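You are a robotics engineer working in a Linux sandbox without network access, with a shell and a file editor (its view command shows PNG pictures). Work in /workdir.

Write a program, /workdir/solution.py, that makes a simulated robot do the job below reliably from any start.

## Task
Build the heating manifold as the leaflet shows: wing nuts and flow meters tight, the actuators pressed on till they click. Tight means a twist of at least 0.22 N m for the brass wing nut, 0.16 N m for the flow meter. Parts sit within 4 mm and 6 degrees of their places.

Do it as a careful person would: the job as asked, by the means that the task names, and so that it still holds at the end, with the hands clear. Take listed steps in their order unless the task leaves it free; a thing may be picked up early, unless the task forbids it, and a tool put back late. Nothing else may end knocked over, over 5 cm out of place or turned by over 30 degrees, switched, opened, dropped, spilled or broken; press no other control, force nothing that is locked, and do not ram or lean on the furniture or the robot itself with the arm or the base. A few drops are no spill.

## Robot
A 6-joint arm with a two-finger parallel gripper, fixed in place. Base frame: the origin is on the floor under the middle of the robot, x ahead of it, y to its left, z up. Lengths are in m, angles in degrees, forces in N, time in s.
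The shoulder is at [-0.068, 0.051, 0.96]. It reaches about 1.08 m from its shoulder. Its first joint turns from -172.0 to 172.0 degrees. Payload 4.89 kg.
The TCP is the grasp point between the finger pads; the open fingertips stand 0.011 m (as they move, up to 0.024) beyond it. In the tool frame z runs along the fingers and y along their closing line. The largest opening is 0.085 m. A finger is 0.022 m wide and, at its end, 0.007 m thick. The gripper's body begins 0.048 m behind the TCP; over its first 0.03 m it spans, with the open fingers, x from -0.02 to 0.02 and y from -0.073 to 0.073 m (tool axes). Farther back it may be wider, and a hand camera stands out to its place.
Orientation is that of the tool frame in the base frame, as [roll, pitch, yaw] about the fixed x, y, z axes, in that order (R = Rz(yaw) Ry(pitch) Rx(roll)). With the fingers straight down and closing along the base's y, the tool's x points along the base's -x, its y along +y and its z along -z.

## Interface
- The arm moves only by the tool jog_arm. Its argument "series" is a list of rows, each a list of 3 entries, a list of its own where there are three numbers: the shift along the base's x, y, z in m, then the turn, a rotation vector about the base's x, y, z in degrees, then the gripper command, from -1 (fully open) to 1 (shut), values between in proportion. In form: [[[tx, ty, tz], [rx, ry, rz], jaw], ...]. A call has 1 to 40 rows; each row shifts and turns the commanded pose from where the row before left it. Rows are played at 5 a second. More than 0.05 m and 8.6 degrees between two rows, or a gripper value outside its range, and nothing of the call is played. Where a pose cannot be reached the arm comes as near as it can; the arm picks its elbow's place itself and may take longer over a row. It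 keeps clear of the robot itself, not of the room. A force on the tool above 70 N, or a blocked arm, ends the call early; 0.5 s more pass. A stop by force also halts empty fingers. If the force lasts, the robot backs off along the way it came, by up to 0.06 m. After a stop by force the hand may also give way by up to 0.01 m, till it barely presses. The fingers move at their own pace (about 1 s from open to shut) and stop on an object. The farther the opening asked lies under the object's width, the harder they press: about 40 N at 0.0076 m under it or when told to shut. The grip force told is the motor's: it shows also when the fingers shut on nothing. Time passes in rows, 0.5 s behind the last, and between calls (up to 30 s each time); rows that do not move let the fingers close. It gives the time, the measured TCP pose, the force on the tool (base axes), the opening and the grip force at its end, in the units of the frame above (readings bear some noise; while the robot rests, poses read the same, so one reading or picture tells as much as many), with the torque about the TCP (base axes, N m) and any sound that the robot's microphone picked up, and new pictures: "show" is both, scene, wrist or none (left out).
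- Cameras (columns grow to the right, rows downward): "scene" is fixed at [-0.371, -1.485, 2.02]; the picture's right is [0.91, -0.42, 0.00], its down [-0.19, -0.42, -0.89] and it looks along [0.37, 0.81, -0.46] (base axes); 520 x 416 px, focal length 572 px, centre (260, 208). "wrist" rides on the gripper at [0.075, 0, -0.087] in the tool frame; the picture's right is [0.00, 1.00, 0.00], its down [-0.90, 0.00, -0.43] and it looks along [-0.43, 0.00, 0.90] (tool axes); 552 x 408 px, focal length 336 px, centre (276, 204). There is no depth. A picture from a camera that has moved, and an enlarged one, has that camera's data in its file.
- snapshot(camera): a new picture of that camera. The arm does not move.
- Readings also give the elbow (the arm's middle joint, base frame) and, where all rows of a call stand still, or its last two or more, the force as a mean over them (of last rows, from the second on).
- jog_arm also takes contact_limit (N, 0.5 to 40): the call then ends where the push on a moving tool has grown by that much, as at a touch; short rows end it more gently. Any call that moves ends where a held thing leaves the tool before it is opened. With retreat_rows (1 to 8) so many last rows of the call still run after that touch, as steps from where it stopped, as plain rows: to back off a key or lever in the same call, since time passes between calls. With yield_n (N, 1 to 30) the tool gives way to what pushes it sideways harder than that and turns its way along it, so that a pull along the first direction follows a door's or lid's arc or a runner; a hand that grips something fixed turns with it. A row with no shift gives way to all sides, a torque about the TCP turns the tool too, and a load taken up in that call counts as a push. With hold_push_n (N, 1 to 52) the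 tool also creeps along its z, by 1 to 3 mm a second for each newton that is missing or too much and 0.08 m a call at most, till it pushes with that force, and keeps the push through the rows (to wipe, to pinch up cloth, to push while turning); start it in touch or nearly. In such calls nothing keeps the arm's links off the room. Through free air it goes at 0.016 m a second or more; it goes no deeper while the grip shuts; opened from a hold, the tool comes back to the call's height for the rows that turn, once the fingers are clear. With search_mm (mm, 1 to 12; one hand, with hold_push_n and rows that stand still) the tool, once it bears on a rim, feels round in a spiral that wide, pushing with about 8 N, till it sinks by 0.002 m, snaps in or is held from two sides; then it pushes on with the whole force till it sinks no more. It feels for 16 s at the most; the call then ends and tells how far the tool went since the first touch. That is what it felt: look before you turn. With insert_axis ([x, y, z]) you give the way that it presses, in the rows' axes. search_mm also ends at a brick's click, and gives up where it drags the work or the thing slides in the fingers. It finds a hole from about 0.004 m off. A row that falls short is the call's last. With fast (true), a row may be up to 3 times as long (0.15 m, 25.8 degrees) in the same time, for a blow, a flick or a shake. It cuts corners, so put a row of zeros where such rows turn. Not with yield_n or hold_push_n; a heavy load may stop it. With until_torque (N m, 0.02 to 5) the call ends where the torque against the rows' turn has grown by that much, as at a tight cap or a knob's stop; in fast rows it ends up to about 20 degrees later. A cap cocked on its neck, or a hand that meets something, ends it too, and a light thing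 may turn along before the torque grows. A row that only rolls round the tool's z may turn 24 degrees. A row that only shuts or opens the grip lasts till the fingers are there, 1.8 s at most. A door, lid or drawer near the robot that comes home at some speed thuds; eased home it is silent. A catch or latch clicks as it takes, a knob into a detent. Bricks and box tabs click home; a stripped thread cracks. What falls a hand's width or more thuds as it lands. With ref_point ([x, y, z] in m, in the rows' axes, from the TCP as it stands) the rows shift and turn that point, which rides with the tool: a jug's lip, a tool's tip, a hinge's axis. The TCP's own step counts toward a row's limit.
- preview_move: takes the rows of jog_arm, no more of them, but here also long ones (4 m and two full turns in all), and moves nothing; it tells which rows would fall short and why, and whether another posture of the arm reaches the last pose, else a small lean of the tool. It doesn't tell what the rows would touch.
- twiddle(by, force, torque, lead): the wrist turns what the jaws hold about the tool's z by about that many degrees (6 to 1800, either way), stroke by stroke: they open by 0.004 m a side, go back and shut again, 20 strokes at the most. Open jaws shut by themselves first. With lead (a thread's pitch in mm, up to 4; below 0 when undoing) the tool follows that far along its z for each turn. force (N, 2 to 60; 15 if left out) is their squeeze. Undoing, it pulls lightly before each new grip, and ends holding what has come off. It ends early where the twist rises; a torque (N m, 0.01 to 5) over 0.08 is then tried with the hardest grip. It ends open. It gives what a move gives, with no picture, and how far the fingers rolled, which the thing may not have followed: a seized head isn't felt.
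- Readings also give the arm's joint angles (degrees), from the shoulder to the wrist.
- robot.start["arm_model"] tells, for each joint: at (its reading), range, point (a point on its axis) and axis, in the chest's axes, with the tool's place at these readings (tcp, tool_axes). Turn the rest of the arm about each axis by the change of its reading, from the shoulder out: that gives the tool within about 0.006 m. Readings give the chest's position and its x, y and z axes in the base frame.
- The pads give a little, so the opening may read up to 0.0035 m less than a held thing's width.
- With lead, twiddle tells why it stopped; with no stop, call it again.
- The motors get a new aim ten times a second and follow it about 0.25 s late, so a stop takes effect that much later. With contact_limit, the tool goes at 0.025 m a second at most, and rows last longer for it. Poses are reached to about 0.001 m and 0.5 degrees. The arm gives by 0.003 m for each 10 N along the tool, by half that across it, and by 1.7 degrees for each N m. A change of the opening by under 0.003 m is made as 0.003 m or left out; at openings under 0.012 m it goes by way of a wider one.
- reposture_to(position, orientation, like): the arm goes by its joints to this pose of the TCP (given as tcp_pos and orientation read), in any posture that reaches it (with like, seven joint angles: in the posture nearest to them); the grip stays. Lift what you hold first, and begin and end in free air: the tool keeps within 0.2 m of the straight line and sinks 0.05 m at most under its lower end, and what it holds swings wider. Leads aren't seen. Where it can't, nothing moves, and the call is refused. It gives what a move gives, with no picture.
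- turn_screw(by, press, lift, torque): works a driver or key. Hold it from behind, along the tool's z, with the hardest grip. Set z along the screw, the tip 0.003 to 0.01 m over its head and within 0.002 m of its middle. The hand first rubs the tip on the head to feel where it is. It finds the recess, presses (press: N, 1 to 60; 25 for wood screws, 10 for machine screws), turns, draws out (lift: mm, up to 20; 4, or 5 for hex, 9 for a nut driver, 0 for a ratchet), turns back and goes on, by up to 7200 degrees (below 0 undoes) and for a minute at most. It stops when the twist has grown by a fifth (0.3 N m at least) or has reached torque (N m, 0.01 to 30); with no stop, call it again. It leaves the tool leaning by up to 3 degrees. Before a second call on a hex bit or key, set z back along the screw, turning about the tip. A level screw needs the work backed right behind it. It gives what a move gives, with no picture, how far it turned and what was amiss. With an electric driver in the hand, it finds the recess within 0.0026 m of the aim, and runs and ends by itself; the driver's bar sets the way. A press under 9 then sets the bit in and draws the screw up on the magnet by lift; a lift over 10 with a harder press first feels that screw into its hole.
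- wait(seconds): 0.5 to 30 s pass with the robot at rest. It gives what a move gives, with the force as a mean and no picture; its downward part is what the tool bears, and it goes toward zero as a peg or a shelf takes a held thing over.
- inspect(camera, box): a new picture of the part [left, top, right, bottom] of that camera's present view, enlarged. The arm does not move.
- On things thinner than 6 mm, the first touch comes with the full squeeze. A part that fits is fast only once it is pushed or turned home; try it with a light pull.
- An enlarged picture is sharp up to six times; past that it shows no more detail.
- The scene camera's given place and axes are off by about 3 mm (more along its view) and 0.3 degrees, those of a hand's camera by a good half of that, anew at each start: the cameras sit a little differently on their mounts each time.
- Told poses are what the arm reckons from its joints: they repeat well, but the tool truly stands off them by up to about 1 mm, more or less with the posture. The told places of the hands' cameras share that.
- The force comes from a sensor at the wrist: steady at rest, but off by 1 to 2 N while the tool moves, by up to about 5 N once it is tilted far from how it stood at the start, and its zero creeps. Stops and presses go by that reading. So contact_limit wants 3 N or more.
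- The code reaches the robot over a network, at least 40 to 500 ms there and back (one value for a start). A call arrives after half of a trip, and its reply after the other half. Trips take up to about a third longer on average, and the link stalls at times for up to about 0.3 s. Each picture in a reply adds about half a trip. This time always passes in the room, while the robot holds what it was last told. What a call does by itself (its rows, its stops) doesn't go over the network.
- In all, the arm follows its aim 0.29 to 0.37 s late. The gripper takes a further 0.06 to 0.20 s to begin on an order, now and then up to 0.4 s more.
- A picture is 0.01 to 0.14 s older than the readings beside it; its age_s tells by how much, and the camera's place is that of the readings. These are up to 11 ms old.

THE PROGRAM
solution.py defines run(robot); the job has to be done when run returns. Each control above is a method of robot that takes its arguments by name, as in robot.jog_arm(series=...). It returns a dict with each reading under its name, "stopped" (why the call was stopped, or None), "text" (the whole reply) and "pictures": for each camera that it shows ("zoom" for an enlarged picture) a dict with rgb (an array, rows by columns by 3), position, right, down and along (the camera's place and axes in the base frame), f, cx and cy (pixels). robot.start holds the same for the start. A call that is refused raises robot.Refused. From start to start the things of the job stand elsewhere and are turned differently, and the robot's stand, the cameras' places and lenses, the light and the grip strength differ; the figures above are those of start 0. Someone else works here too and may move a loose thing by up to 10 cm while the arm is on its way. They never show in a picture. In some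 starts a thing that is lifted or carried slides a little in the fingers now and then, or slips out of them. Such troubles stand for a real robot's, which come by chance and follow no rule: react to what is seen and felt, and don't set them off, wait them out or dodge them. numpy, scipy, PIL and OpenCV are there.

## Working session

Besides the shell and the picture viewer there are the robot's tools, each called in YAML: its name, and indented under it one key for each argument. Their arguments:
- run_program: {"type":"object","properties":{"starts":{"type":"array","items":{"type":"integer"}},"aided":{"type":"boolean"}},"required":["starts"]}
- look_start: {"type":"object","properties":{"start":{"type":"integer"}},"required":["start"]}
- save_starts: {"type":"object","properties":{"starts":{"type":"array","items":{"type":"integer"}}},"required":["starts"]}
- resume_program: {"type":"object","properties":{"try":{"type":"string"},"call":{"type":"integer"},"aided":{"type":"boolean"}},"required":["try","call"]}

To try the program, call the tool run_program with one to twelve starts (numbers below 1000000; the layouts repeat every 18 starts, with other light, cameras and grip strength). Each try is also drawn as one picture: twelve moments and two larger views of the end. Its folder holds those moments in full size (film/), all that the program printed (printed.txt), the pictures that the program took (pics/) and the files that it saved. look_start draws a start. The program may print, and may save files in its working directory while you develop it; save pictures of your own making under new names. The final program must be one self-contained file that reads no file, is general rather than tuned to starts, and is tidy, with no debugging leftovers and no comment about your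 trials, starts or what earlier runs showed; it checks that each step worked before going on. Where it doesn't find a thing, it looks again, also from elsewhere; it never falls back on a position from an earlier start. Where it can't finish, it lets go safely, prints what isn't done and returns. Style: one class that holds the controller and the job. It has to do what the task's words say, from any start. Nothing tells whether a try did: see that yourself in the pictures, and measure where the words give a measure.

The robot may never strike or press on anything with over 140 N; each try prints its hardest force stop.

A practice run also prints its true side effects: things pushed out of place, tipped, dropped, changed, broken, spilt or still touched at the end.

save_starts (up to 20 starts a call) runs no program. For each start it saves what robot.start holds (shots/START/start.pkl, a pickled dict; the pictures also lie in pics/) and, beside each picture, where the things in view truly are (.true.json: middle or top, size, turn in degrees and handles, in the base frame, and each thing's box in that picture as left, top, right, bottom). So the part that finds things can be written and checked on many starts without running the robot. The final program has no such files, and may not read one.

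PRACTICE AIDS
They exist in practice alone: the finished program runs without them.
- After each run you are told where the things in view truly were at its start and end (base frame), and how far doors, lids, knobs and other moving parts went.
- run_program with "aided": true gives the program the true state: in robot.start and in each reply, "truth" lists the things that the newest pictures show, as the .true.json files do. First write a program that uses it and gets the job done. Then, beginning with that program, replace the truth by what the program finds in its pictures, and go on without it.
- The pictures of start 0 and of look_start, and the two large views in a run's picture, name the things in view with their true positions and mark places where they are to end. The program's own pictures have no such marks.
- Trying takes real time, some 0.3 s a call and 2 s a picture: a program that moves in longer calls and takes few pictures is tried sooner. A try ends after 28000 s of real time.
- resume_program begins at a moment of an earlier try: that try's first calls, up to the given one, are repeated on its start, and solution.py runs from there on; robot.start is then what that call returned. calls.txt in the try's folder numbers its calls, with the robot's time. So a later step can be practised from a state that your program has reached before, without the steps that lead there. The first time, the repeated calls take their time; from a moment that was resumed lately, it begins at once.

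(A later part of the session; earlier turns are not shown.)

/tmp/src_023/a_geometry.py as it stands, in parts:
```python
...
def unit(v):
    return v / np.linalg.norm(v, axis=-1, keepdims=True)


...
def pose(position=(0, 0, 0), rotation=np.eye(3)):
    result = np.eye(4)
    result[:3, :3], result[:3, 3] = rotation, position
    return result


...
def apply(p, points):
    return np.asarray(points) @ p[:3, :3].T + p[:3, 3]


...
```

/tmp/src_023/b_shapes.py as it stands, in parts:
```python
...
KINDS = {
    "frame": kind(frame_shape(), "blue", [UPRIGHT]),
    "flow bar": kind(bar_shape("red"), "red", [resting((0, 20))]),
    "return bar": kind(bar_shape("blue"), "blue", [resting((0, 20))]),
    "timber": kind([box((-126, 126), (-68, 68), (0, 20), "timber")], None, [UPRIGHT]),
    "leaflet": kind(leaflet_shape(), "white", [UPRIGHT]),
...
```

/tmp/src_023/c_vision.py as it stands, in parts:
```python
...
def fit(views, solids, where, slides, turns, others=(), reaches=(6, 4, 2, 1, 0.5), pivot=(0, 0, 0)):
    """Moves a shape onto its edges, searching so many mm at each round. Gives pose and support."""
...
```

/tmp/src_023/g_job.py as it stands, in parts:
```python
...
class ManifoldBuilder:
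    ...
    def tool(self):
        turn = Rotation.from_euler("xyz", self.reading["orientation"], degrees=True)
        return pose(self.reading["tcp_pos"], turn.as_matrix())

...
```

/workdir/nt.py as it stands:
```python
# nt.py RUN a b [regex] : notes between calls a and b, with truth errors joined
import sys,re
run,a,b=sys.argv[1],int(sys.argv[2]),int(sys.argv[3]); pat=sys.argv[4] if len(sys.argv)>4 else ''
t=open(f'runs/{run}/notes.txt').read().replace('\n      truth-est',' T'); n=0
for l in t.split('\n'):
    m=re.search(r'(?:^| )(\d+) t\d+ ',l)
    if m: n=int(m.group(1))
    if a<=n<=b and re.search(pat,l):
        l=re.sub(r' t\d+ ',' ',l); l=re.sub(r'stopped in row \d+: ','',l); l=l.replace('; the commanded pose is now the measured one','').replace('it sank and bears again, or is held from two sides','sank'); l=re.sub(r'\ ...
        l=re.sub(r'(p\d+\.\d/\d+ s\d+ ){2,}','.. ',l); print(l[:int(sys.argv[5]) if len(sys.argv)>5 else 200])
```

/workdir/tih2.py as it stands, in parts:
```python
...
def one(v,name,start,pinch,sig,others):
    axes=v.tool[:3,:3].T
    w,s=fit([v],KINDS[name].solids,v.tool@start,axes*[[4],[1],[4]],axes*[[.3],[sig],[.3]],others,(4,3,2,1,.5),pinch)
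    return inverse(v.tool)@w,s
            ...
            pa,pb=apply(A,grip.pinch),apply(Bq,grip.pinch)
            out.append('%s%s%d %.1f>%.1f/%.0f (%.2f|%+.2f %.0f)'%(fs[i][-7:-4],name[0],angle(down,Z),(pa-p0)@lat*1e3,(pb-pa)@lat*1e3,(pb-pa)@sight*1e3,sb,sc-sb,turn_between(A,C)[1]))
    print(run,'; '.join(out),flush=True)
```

```bash
cd /workdir && mv nt.py nts.py && rm -rf __pycache__; export OMP_NUM_THREADS=1 OPENBLAS_NUM_THREADS=1; (timeout 550 python3 tih2.py 023_start1 023_start0 022_start13 > /tmp/p1.txt 2>&1 &  timeout 550 python3 tih2.py 023_start13 023_start2 > /tmp/p2.txt 2>&1; wait); tail -n 4 /tmp/p1.txt /tmp/p2.txt
```

```text
==> /tmp/p1.txt <==
023_start1 037f0 -0.8>0.0/-0 (0.43|-0.02 1); 050r0 0.2>-0.0/-0 (0.48|+0.03 0); 062c0 -0.4>0.6/0 (0.50|+0.00 1); 073c21 -0.0>0.5/1 (0.67|-0.00 -0); 084c0 -0.4>0.8/-0 (0.49|-0.00 0); 096n29 0.6>0.1/1 (0.65|+0.09 2); 154n7 0.2>-0.2/1 (0.80|+0.01 1); 165n0 0.5>0.1/3 (0.70|+0.01 -0); 223m45 0.3>-0.5/-4 (0.57|+0.02 5); 261m37 -0.1>-0.4/-2 (0.62|+0.00 -0); 310m37 -0.0>-1.2/-5 (0.61|-0.01 1); 357m22 0.8>-0.4/-1 (0.66|+0.05 -1); 369m45 2.4>-2.3/-11 (0.54|-0.01 4); 420r0 0.3>-0.1/1 (0.69|+0.00 -1); 432r0 0.0>-0.1/1 (0.60|-0.01 -4); 444r0 0.3>-0.0/2 (0.62|-0.02 1); 458r7 0.0>-0.2/4 (0.61|-0.00 -3); 469a45 0.1>-0.2/-1 (0.51|+0.00 -0); 486a44 0.7>-0.0/-1 (0.50|+0.08 -6); 514a45 0.1>0.1/-1 (0.47|+0.11 -6); 532a38 -0.0>0.0/0 (0.60|+0.00 -0)
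023_start0 037f0 -0.6>-0.2/1 (0.47|+0.01 1); 050r0 0.3>0.0/0 (0.45|-0.04 1); 075c0 -0.7>-0.3/-0 (0.48|+0.07 1); 086c0 0.2>-0.4/-0 (0.51|+0.04 1); 098n52 -0.0>0.4/6 (0.50|+0.00 4); 154n0 0.1>-0.4/3 (0.76|-0.01 -0); 165n0 0.7>0.2/3 (0.61|+0.04 -2); 218m45 0.3>0.7/2 (0.47|+0.14 -2); 317m37 0.2>-1.0/-8 (0.61|+0.00 0); 351m15 0.3>-0.0/1 (0.58|-0.00 -0); 363m45 -0.1>-0.7/-4 (0.56|+0.02 6); 410m30 1.0>-0.5/1 (0.73|+0.02 2); 430m45 -0.0>-0.1/-0 (0.55|-0.00 -1)
022_start13 041f0 -0.8>-0.2/1 (0.38|+0.02 0); 055r0 -0.3>0.1/-0 (0.14|+0.01 1); 069c0 0.0>-0.0/1 (0.42|+0.10 3); 082c0 -0.4>-0.8/-1 (0.41|-0.00 1); 093n45 0.1>0.6/7 (0.58|-0.02 1); 163n0 -0.1>-0.0/4 (0.60|-0.01 -1); 219n0 -0.2>0.2/2 (0.81|-0.00 0)

==> /tmp/p2.txt <==
023_start13 037f0 -0.7>-0.0/-0 (0.35|+0.02 1); 050r0 0.1>1.5/0 (0.19|+0.04 2); 063c0 -0.3>-0.0/1 (0.53|+0.03 3); 075c0 -0.4>-0.9/-0 (0.53|-0.00 2); 087n52 -0.1>1.0/9 (0.48|+0.01 7); 144n7 0.0>-0.6/4 (0.77|+0.00 1); 155n0 -0.3>2.7/12 (0.68|+0.01 -1); 211m45 -0.6>-0.3/-3 (0.52|+0.10 4); 244m37 -0.7>-0.1/-2 (0.53|+0.03 -1); 289m45 -0.1>-0.1/1 (0.53|+0.07 -3); 336m14 -0.6>0.0/1 (0.53|+0.00 0); 356m45 -0.4>0.7/2 (0.47|+0.03 2); 405r0 0.5>-0.2/0 (0.69|+0.00 -2); 416r0 -0.3>-0.2/1 (0.60|+0.02 -2); 427r0 0.0>-0.3/0 (0.68|+0.01 -1); 442r15 0.2>-0.3/-1 (0.71|+0.01 -1); 453a45 -0.3>0.1/0 (0.43|+0.13 -6); 474a44 -0.4>-0.1/-0 (0.47|-0.00 1); 492a45 -0.1>-0.1/-0 (0.46|+0.01 1)
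023_start2 041m9 0.6>-0.5/3 (0.69|-0.01 -0); 053f0 -0.7>-0.4/2 (0.43|-0.02 1); 065r0 0.1>0.0/-0 (0.44|+0.03 1); 078c0 0.4>0.6/3 (0.53|-0.00 1); 090c20 -0.3>0.2/2 (0.77|+0.00 0); 101c0 0.1>1.4/2 (0.48|-0.01 1); 113n45 0.2>0.6/1 (0.39|+0.27 7); 165n45 -0.3>0.4/1 (0.46|+0.01 4); 230m44 1.3>2.5/2 (0.46|+0.11 -5); 272m37 0.6>-1.5/-6 (0.46|+0.05 -1); 320m37 -0.0>-1.3/-8 (0.59|-0.00 -0); 376m0 0.1>-0.1/1 (0.67|-0.01 -0); 401m37 0.1>-1.5/-6 (0.52|-0.01 0); 451r0 0.4>-0.0/4 (0.42|+0.03 -5); 463r0 0.3>-0.2/2 (0.49|+0.06 -5); 476r0 0.5>-0.1/2 (0.53|+0.02 3); 488r7 -0.2>0.0/0 (0.45|-0.01 -2); 501a45 -0.1>-0.7/-1 (0.52|+0.00 1); 518a45 0.2>0.1/-0 (0.56|-0.01 -5); 536a45 0.4>0.1/-1 (0.47|+0.10 -5); 562a0 -0.3>0.2/-1 (0.34|+0.01 -0); 575a44 0.5>0.0/-0 (0.52|+0.04 -5)
```

```bash
cd /workdir && python3 - <<'E'
s=open('tih2.py').read()
s=s.replace("w,s=fit([v],KINDS[name].solids,v.tool@start,axes*[[4],[1],[4]],","sight=unit(apply(v.tool@start,pinch)-v.pose[:3,3])\n    w,s=fit([v],KINDS[name].solids,v.tool@start,(4*unit(np.cross(axes[1],sight)),axes[1]),")
s=s.replace("axes*[[.3],[sig],[.3]]","(axes[1]*sig,) if sig>1 else ()").replace("'%s%s%d %.1f>%.1f/%.0f (%.2f|%+.2f %.0f)'","'%s%s%d %.1f>%.1f (%.2f|%+.2f %.0f)'").replace("(pb-pa)@sight*1e3,","")
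open('tih2.py','w').write(s)
E
export OMP_NUM_THREADS=1 OPENBLAS_NUM_THREADS=1; (timeout 550 python3 tih2.py 023_start1 023_start0 022_start13 > /tmp/p1.txt 2>&1 &  timeout 550 python3 tih2.py 023_start13 023_start2 > /tmp/p2.txt 2>&1; wait); tail -n 4 /tmp/p1.txt /tmp/p2.txt
```

```text
==> /tmp/p1.txt <==
023_start1 037f0 -0.8>-0.1 (0.30|+0.03 0); 050r0 0.3>-0.0 (0.47|-0.08 0); 062c0 -0.3>-2.1 (0.43|-0.06 1); 073c21 0.6>-0.1 (0.67|+0.01 -1); 084c0 -0.3>0.0 (0.41|-0.00 -3); 096n29 0.7>0.1 (0.59|+0.13 2); 154n7 0.4>-0.2 (0.63|+0.12 3); 165n0 0.4>0.1 (0.54|+0.13 -2); 223m45 0.2>-0.0 (0.44|+0.05 3); 261m37 -0.4>0.5 (0.44|+0.00 0); 310m37 -0.0>-0.3 (0.40|+0.02 0); 357m22 0.4>-0.2 (0.70|+0.01 -1); 369m45 1.0>-0.3 (0.33|-0.03 1); 420r0 0.3>0.0 (0.64|+0.01 3); 432r0 0.0>-0.1 (0.49|-0.01 1); 444r0 0.3>0.0 (0.58|+0.01 3); 458r7 -0.1>-0.1 (0.53|+0.04 -8); 469a45 0.1>-0.1 (0.50|+0.01 1); 486a44 0.7>0.0 (0.50|-0.01 -4); 514a45 -0.1>0.2 (0.31|+0.03 -4); 532a38 -0.0>0.0 (0.60|+0.00 -0)
023_start0 037f0 -0.6>-0.4 (0.38|+0.06 2); 050r0 0.2>0.2 (0.38|+0.08 0); 075c0 -0.5>-0.8 (0.47|+0.06 1); 086c0 0.5>-0.2 (0.43|+0.02 2); 098n52 0.1>-0.3 (0.39|+0.06 -8); 154n0 0.3>-0.3 (0.64|+0.02 4); 165n0 0.5>0.1 (0.44|+0.12 -4); 218m45 0.8>0.5 (0.44|+0.06 4); 317m37 -0.1>0.0 (0.48|-0.03 1); 351m15 0.3>-0.1 (0.58|-0.00 -1); 363m45 -0.2>-0.2 (0.36|+0.08 5); 410m30 0.6>-0.3 (0.48|+0.19 6); 430m45 0.7>-0.4 (0.41|+0.04 2)
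022_start13 041f0 -0.8>-0.2 (0.37|-0.02 0); 055r0 -0.1>-0.0 (0.14|+0.00 0); 069c0 0.4>-0.7 (0.41|+0.07 1); 082c0 -0.3>0.2 (0.39|+0.02 -1); 093n45 0.3>-0.1 (0.48|+0.01 5); 163n0 -0.1>0.0 (0.43|+0.10 -4); 219n0 -0.3>0.1 (0.71|-0.06 -3)

==> /tmp/p2.txt <==
023_start13 037f0 -0.6>0.1 (0.37|+0.01 0); 050r0 0.4>1.3 (0.14|+0.01 2); 063c0 -0.3>-0.9 (0.38|+0.11 2); 075c0 -0.1>-0.6 (0.49|+0.04 2); 087n52 0.1>-0.0 (0.40|+0.01 9); 144n7 -0.2>-0.3 (0.80|+0.01 2); 155n0 0.3>1.8 (0.41|+0.11 -4); 211m45 -0.2>-0.1 (0.39|+0.01 3); 244m37 -0.6>0.4 (0.49|-0.01 -1); 289m45 -0.1>0.1 (0.58|-0.03 -4); 336m14 -0.7>0.1 (0.56|-0.04 1); 356m45 -0.4>0.7 (0.47|+0.05 2); 405r0 0.5>-0.2 (0.69|-0.01 -1); 416r0 -0.4>-0.1 (0.63|-0.00 -2); 427r0 -0.0>-0.3 (0.69|-0.01 -2); 442r15 0.2>-0.3 (0.68|+0.02 3); 453a45 -0.3>0.1 (0.42|+0.13 -5); 474a44 -0.4>-0.1 (0.46|+0.01 2); 492a45 -0.1>-0.0 (0.44|+0.02 5)
023_start2 041m9 0.4>-0.3 (0.68|+0.00 -0); 053f0 -0.8>-0.3 (0.43|+0.02 1); 065r0 0.1>0.0 (0.45|+0.03 0); 078c0 0.0>-0.0 (0.49|+0.04 1); 090c20 -0.3>0.5 (0.76|-0.01 0); 101c0 0.3>2.2 (0.47|-0.03 3); 113n45 -0.1>0.7 (0.33|+0.30 7); 165n45 -0.5>0.3 (0.39|+0.10 3); 230m44 0.7>2.4 (0.39|+0.20 -5); 272m37 0.5>-0.9 (0.28|+0.08 -2); 320m37 -0.6>-0.1 (0.37|-0.01 0); 376m0 0.1>-0.0 (0.67|+0.01 0); 401m37 0.1>-0.3 (0.31|+0.05 1); 451r0 0.4>-0.5 (0.31|+0.05 -8); 463r0 0.3>-0.2 (0.43|+0.02 2); 476r0 0.5>-0.1 (0.52|+0.05 5); 488r7 -0.0>-0.2 (0.39|+0.08 -8); 501a45 -0.1>-0.7 (0.51|+0.00 1); 518a45 0.2>0.1 (0.56|-0.01 -4); 536a45 0.4>0.2 (0.47|+0.07 -4); 562a0 -0.2>-0.0 (0.33|+0.01 -1); 575a44 0.5>0.0 (0.52|+0.04 -4)
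```

```bash
cd /workdir && wc -l src/*.py && cat mk.py body.py hooks.py
```

```text
  135 src/a_geometry.py
  155 src/b_shapes.py
  155 src/c_vision.py
  195 src/d_search.py
  167 src/e_arm.py
  137 src/f_grips.py
  673 src/g_job.py
 1617 total
# mk.py [body.py] -> solution.py ; body files add dev hooks and define run()
import sys,glob
s=''.join(open(f).read() for f in sorted(glob.glob('/workdir/src/[a-y]_*.py')))
if len(sys.argv)>1:
    s+=open('/workdir/hooks.py').read()+open(sys.argv[1]).read()
    if len(sys.argv)>2:
        import base64; s+='\nSTATE=%r\n'%base64.b64encode(open(sys.argv[2],'rb').read())
else: s+=open('/workdir/src/z_run.py').read()
open('/workdir/solution.py','w').write(s); compile(s,'solution.py','exec')
def run(robot):
    b=Dev(robot)
    try: b.build(); print('DONE')
    except Exception as e:
        import traceback; b.out.write(traceback.format_exc()); b.out.flush(); print('EXC',repr(e)[:150])

import pickle,base64,time
np.set_printoptions(precision=2,suppress=True,linewidth=170)
NAMES={'manifold frame':'frame','flow bar':'flow bar','return bar':'return bar','bar clamp':'clamp','lock ring':'ring','brass wing nut':'nut','flow meter':'meter','valve actuator':'actuator'}
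class Spy:
    def __init__(s,r): s.r=r; s.n=0; s.start=r.start; s.Refused=r.Refused; s.log=open('log.txt','w')
    def __getattr__(s,k):
        f=getattr(s.r,k)
        def g(**a):
            s.n+=1; out=f(**a)
            rows=a.get('series'); b={k:v for k,v in a.items() if k!='series'}
            if rows: b['rows']=len(rows); b['d']=np.sum([r[0] for r in rows],0)*1e3; b['r']=np.sum([r[1] for r in rows],0); b['jaw']=round(rows[-1][2],2)
            s.log.write(f"{s.n} {k} {b}\n    -> "+' | '.join(l for l in out['text'].split('\n') if not l.startswith(('chest','elbow')))+'\n'); s.log.flush()
            return out
        return g
def dump_view(v,name):
    cv2.imwrite(name+'.png',v.rgb[:,:,::-1])
    pickle.dump(dict(tool=v.tool,pose=v.pose,f=v.f,centre=v.centre,rgb=v.rgb,opening=v.opening,bench=v.bench),open(name+'.pkl','wb'))
def overlay(v,items,name,others=()):
    im=(255*(v.rgb[:,:,::-1]/255.)**.8).astype(np.uint8)
    for solids,where in items:
        if any(s.colour in v.maps for s in solids):
            for p in outline(v,solids,where,others,count=700)[1]: im[min(int(p[1]),im.shape[0]-1),min(int(p[0]),im.shape[1]-1)]=(0,255,0)
    cv2.imwrite(name+'.png',im[::-1,::-1])
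class Dev(ManifoldBuilder):
    def __init__(s,robot):
        super().__init__(Spy(robot)); s.out=open('notes.txt','w')
        if 'STATE' in globals():
            s.__dict__.update(pickle.loads(base64.b64decode(STATE))); s.reading=robot.start; s.robot.n=s.calls
    def view_of(s,picture,*a,**k):
        v=super().view_of(picture,*a,**k); v.opening=s.reading['opening']; v.bench=s.bench_colour; v.n=s.robot.n
        pickle.dump(dict(tool=v.tool,pose=v.pose,f=v.f,centre=v.centre,rgb=v.rgb,opening=v.opening,bench=v.bench,scene=[(t.name,t.pose,t.seat) for t in s.things if t is not s.held],truth=s.reading.get('truth'),held=s.held and (s.held.name,s.inside,s.grip,s.downward,s.sighted)),open('v%03d.pkl'%s.robot.n,'wb')); return v
    def checkpoint(s):
        s.calls=s.robot.n
        pickle.dump({k:v for k,v in s.__dict__.items() if k not in('robot','reading','out')},open('state%03d.pkl'%s.robot.n,'wb'))
    def note(s,*a,view=None,things=(),solids=None,end='\n'):
        f=lambda x:'%.2f'%x if isinstance(x,float) else np.array2string(x,precision=1,suppress_small=True) if isinstance(x,np.ndarray) else str(x)
        line=('%d t%d '%(s.robot.n,s.reading['time']) if end=='\n' else '')+' '.join(map(f,a)); s.out.write(line+end); s.out.flush()
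        if a[0].isupper(): print(line[:150])
        if view is not None and s.reading.get('truth'):
            items=things or [('frame',s.frame.pose)]
            if things and s.held: items=[(s.held.name,view.tool@s.inside)]
            for n,w in items:
                c=apply(w,KINDS[n].corners); c=(c.min(0)+c.max(0))/2 if 'bar' not in n else None
                c=middle_of(n,w)
                d=[np.array(q['centre'])-c for q in s.reading['truth'] if NAMES.get(q['name'])==n]
                if d: s.out.write('      truth-est %s %s\n'%(n,(min(d,key=np.linalg.norm)*1e3).round(1)))
        if view is not None: overlay(view,solids or [(KINDS[n].solids,w) for n,w in things],('b%03d' if solids else 'o%03d')%view.n)
```

```bash
cd /workdir && cat src/a_geometry.py src/b_shapes.py
```

```text
"""Builds the heating manifold of the leaflet with one arm and its wrist camera.

Every part is a set of coloured convex solids. The same shapes are fitted to the
pictures and used to plan grips that keep the hand clear of everything else.
Poses are 4 x 4 matrices in metres; the shapes are written in millimetres.
"""
import functools
import itertools
from types import SimpleNamespace

import cv2
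import numpy as np
from scipy.spatial import ConvexHull
from scipy.spatial.transform import Rotation

MM = 0.001
X, Y, Z = np.eye(3)
BENCH = 0.74


# ------------------------------------------------------------------- geometry

def unit(v):
    return v / np.linalg.norm(v, axis=-1, keepdims=True)


def spin(axis, degrees):
    return Rotation.from_rotvec(np.radians(degrees) * np.asarray(axis, float)).as_matrix()


def pose(position=(0, 0, 0), rotation=np.eye(3)):
    result = np.eye(4)
    result[:3, :3], result[:3, 3] = rotation, position
    return result


def inverse(p):
    return pose(-p[:3, :3].T @ p[:3, 3], p[:3, :3].T)


def apply(p, points):
    return np.asarray(points) @ p[:3, :3].T + p[:3, 3]


def shifted(p, shift):
    return pose(p[:3, 3] + shift, p[:3, :3])


def turn_between(a, b):
    """The rotation vector, in degrees, that takes pose a to pose b."""
    return Rotation.from_matrix(b[:3, :3] @ a[:3, :3].T).as_rotvec(degrees=True)


def angle(a, b):
    return np.degrees(np.arccos(np.clip(unit(a) @ unit(b), -1, 1)))


def heading(v):
    return np.degrees(np.arctan2(v[1], v[0]))


def toward(degrees):
    return spin(Z, degrees) @ X


def flat(v):
    return np.asarray(v) * (1, 1, 0)


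def ramp(x, low, high):
    return np.clip((x - low) / (high - low), 0, 1)


def solid(points, colour):
    """A convex solid with its face planes, and its edges with the normals beside each."""
    hull = ConvexHull(np.asarray(points, float) * MM)
    edges = []
    for i, neighbours in enumerate(hull.neighbors):
        for k, j in enumerate(neighbours):
            normals = hull.equations[[i, j], :3]
            if i < j and normals[0] @ normals[1] < 0.99999:
                edges.append([*hull.points[np.delete(hull.simplices[i], k)], *normals])
    corners = hull.points[hull.vertices]
    centre = (corners.min(0) + corners.max(0)) / 2
    return SimpleNamespace(
        colour=colour, corners=corners, edges=np.array(edges), centre=centre,
        radius=np.linalg.norm(corners - centre, axis=1).max(),
        planes=np.unique(hull.equations.round(7) + 0.0, axis=0))


def carried(solids, where):
    """The solids as they stand at a pose."""
    turn, moved = where[:3, :3].T, []
    for s in solids:
        normals = s.planes[:, :3] @ turn
        moved.append(SimpleNamespace(
            colour=s.colour, radius=s.radius, corners=apply(where, s.corners), centre=apply(where, s.centre),
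            edges=np.concatenate([apply(where, s.edges[:, :2]), s.edges[:, 2:] @ turn], axis=1),
            planes=np.c_[normals, s.planes[:, 3] - normals @ where[:3, 3]]))
    return moved


def box(xs, ys, zs, colour, bevel=0.0):
    corners = np.array(list(itertools.product(xs, ys, zs)), float)
    inward = np.sign(corners.mean(0) - corners) * bevel
    return solid(np.vstack([corners + inward * (1 - axis) for axis in np.eye(3)]), colour)


def lathe(profile, colour, sides=24, at=(0, 0, 0), axes=np.eye(3), phase=0.0):
    """A turned solid from its (radius, height) pairs."""
    turns = np.radians(phase + np.arange(sides) * 360 / sides)
    points = [(r * np.cos(t), r * np.sin(t), z) for r, z in profile for t in turns]
    return solid(np.array(points) @ axes.T + at, colour)


def rod(radius, bottom, top, colour, **how):
    return lathe([(radius, bottom), (radius, top)], colour, **how)


def first_hit(eye, rays, scene):
    """The depth at which each ray first meets the (solids, pose) pairs, and the colour there."""
    depth, colour = np.full(len(rays), np.inf), np.full(len(rays), "", dtype="U8")
    for solids, where in scene:
        start, ways = (eye - where[:3, 3]) @ where[:3, :3], rays @ where[:3, :3]
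        solids = [s for s in solids if s.colour != "glass"]
        offsets = np.array([s.centre for s in solids]) - start
        passing = (offsets @ ways.T) ** 2 > (np.sum(offsets ** 2, 1) - [s.radius ** 2 for s in solids])[:, None]
        for k in np.flatnonzero(passing.any(1)):
            near, planes = np.flatnonzero(passing[k]), solids[k].planes
            slope = planes[:, :3] @ ways[near].T + 1e-12
            reach = -(planes[:, :3] @ start + planes[:, 3])[:, None] / slope
            enter = np.where(slope < 0, reach, 0).max(0)
            hit = (enter < np.where(slope > 0, reach, np.inf).min(0)) & (enter < depth[near])
            depth[near[hit]], colour[near[hit]] = enter[hit], solids[k].colour
    return depth, colour


# --------------------------------------------------------------------- shapes

SIDES = (-1, 1)
ALONG_X = np.c_[Y, Z, X]
STUDS = (-135, 135)
PORTS = (-75, -25, 25, 75)
HOLES = (-82.5, -27.5, 27.5, 82.5)


def frame_shape():
    solids = [box((-160, 160), (-85, 85), (0, 6.5), "steel"),
              box((-109.6, 109.6), (67.5, 82.7), (6.5, 6.8), "red"),
              box((-109.6, 109.6), (-82.7, -67.5), (6.5, 6.8), "blue")]
    for x in STUDS:
        xs = (x - 10, x + 10)
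        solids += [box(xs, (-73.7, 73.7), (6.5, 34), "dark", 0.3), rod(4, 52, 88.7, "light", sides=12, at=(x, 0, 0))]
        solids += [box(xs, ys, (34, 52), "dark", 1.2) for ys in ((-73.7, -64.2), (-26, 26), (64.2, 73.7))]
    return solids


def bar_shape(colour):
    lengthwise = {"at": (0, 0, 18), "axes": ALONG_X}
    solids = [box((-148, 148), (-18, 18), (0, 36), "steel", 1.5),
              box((-117.8, -98.5), (-11.65, 11.65), (36, 36.2), colour),
              box((-191.2, -178.7), (-22.5, 22.5), (44.5, 56.5), colour, 2.5),
              rod(15, -205, -161.7, "steel", sides=12, **lengthwise),
              rod(10.3, 161.7, 171, "brass", sides=6, **lengthwise)]
    solids += [rod(22, 148 * k, 161.7 * k, "brass", sides=8, **lengthwise) for k in SIDES]
    for x in PORTS:
        solids.append(rod(9, -16, 0, "steel", sides=8, at=(x, 0, 0)))
        if colour == "red":
            solids += [rod(11.6, 36, 44.75, "brass", sides=6, at=(x, 0, 0), phase=30),
                       rod(6.5, 44.75, 44.9, "bore", sides=12, at=(x, 0, 0))]
        else:
            solids.append(rod(11.1, 36, 43.4, "light", at=(x, 0, 0)))
    return solids


def clamp_shape():
    return [box((-9.7, 9.7), (-70.6, 70.6), (10, 20), "black"), rod(5, 20, 20.1, "dark", sides=16),
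            *(box((-9.7, 9.7), (65 * k, 70.6 * k), (0, 10), "black") for k in SIDES)]


def nut_shape():
    wing = [(7.2, 2.5), (12, 4.2), (19.3, 14), (18.6, 20.2), (17, 22), (14.3, 22.5), (10.5, 21.4), (6.5, 11.5)]
    return [rod(8.32, 0, 11.05, "brass"),
            *(solid([(k * r, j * 1.74, z) for r, z in wing for j in SIDES], "brass") for k in SIDES)]


def meter_shape():
    return [lathe([(4.94, 0), (5.94, 1), (5.94, 8.5)], "brass", 12),
            lathe([(12.4, 8.5), (12.9, 9), (12.9, 22.8), (12.4, 23.3)], "brass", 12),
            rod(7.5, 23.3, 64, "glass", sides=12), rod(4.9, 50.3, 53.9, "pink", sides=12)]


def actuator_shape():
    return [rod(19.07, 0, 8.8, "grey"), rod(9.65, 52.7, 56, "blue"),
            lathe([(18.8, 8.8), (21.45, 11.8), (21.45, 46), (18.3, 52), (17.4, 52.7)], "white")]


def holder_shape():
    return [box((-107.7, 107.7), (-22.6, 22.6), (0, 15), "wood"),
            *(rod(6.6, 15, 15.1, "dark", sides=12, at=(x, 0, 0)) for x in HOLES)]


def leaflet_shape():
    return [solid([(x, y + k, z) for x in (-210, 210) for y, z in ((0, 0), (135, 265)) for k in (0, 3)], "white"),
            box((-210, 210), (3, 190), (0, 1), "paper")]


def carton_shape():
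    return [box((-70, 70), (-50, 50), (0, 89), "card"), box((-70, 70), (-19.4, 19.4), (89, 89.2), "blue"),
            *(box((-70, 70), (50 * k, 50.2 * k), (27.5, 62.3), "blue") for k in SIDES)]


def resting(middle, tilt=0.0, axis=X):
    """How a thing rests: tilted about an axis, its point (0, 0, middle[0]) at the height middle[1]."""
    rotation = spin(axis, tilt)
    return pose((Z * middle[1] - rotation @ Z * middle[0]) * MM, rotation)


def kind(solids, key, rests, count=1, symmetry=360):
    """key: the colour that gives it away. symmetry: the turn about its z that changes nothing."""
    return SimpleNamespace(solids=solids, key=key, rests=rests, count=count, symmetry=symmetry,
                           corners=np.vstack([s.corners for s in solids]))


UPRIGHT = np.eye(4)
KINDS = {
    "frame": kind(frame_shape(), "blue", [UPRIGHT]),
    "flow bar": kind(bar_shape("red"), "red", [resting((0, 20))]),
    "return bar": kind(bar_shape("blue"), "blue", [resting((0, 20))]),
    "timber": kind([box((-126, 126), (-68, 68), (0, 20), "timber")], None, [UPRIGHT]),
    "leaflet": kind(leaflet_shape(), "white", [UPRIGHT]),
    "carton": kind(carton_shape(), "blue", [UPRIGHT], symmetry=180),
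    "holder": kind(holder_shape(), "wood", [UPRIGHT], symmetry=180),
    "actuator": kind(actuator_shape(), "white", [resting((28, 21.5), 90), UPRIGHT], 4, 0),
    "clamp": kind(clamp_shape(), "black", [UPRIGHT, resting((10, 9.7), 90, Y), resting((10, 10), 180, Y)], 2, 180),
    "ring": kind([rod(14.5, 0, 15, "red", sides=16)], "red", [UPRIGHT, resting((7.5, 14.3), 90)], 4, 0),
    "meter": kind(meter_shape(), "brass", [resting((16, 13.8), 98), UPRIGHT], 4, 0),
    "nut": kind(nut_shape(), "brass", [resting((11, 8.4), 90), UPRIGHT], 2, 180),
}


def seats(base, places, rim, rest, lean):
    """Where a kind of part belongs on its base. It meets its mate at the height rim and drops on to the height rest."""
    return SimpleNamespace(base=base, places=np.array(places) * MM, rim=rim * MM, rest=rest * MM, lean=lean)


MOST_LEAN = 62
NUT_ROLL = 20  # A lying nut may roll so many degrees, till a wing tip meets the bench.
BARS = ("flow bar", "return bar")

# The leaflet's steps, in their order. lean: the most degrees that the hand may lean there.
STEPS = {
    "flow bar": seats("frame", [(0, 45, 34)], 18, 0, 5),
    "return bar": seats("frame", [(0, -45, 34)], 18, 0, 5),
    "clamp": seats("frame", [(x, 0, 60) for x in STUDS], 18.7, 0, 25),
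    "nut": seats("frame", [(x, 0, 80) for x in STUDS], 8.7, 6.7, MOST_LEAN),
    "meter": seats("flow bar", [(x, 0, 37.2) for x in PORTS], 7.5, 4.8, MOST_LEAN),
    "ring": seats("flow bar", [(x, 0, 60.5) for x in PORTS], 40.7, 0, 35),
    "actuator": seats("return bar", [(x, 0, 36) for x in PORTS], 7.4, 1.7, MOST_LEAN),
}

# How a part may be put down to be taken anew, the handiest first: its way of resting,
# and the degrees by which it is still tipped when the fingers let it drop into that.
STOPOVERS = {"clamp": ((0, 0), (1, 0)), "nut": ((1, 0), (1, 31), (0, 0)), "meter": ((0, 0),),
             "ring": ((0, 0), (1, 0)), "actuator": ((1, 0), (0, 0))}

# The degrees from the rim to the seat; the twist to give, in N m; where the fingertips pinch, and how wide.
THREADS = {
    "nut": SimpleNamespace(degrees=2100, twist=0.34, tips=5 * MM, width=38.3 * MM),
    "meter": SimpleNamespace(degrees=1060, twist=0.26, tips=11 * MM, width=25.4 * MM),
}


def tip_reach(opening):
    """How far the fingertips stand beyond the TCP."""
    return (11 + 57.1 * (np.sqrt(1 - (opening / MM / 114.2 - 0.103) ** 2) - 0.767)) * MM


@functools.lru_cache(maxsize=None)
def hand_shape(opening_mm):
    """The gripper, its camera and the last arm link, in the tool frame."""
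    w, tip = opening_mm / 2, tip_reach(opening_mm * MM) / MM
    finger = [[(11, w, tip), (11, w + 7, tip), (11, w, tip - 38), (11, w + 7, tip - 38)],
              [(8, w + 7, tip - 5), (8, w + 13, tip - 7), (13, w + 7, tip - 38), (13, w + 15, tip - 36)],
              [(19, w + 3, tip - 41), (19, w + 12, tip - 40), (19, w + 14, tip - 46), (19, 20, -80), (19, 8, -76)],
              [(14, w + 7, tip - 38), (14, w + 29, tip - 44), (14, w + 32, tip - 51),
               (14, 67, -66), (14, 66, -92), (14, 30, -92)]]
    solids = [solid([(i * x, k * y, z) for x, y, z in part for i in SIDES], "hand") for part in finger for k in SIDES]
    return solids + [box((-21, 21), (-42, 42), (-96, -56), "hand"), rod(40, -242, -94, "hand", sides=12),
                     box((-58, -30), (-17, 17), (-120, -78), "hand"), box((30, 96), (-17, 17), (-135, -79), "lens")]
```

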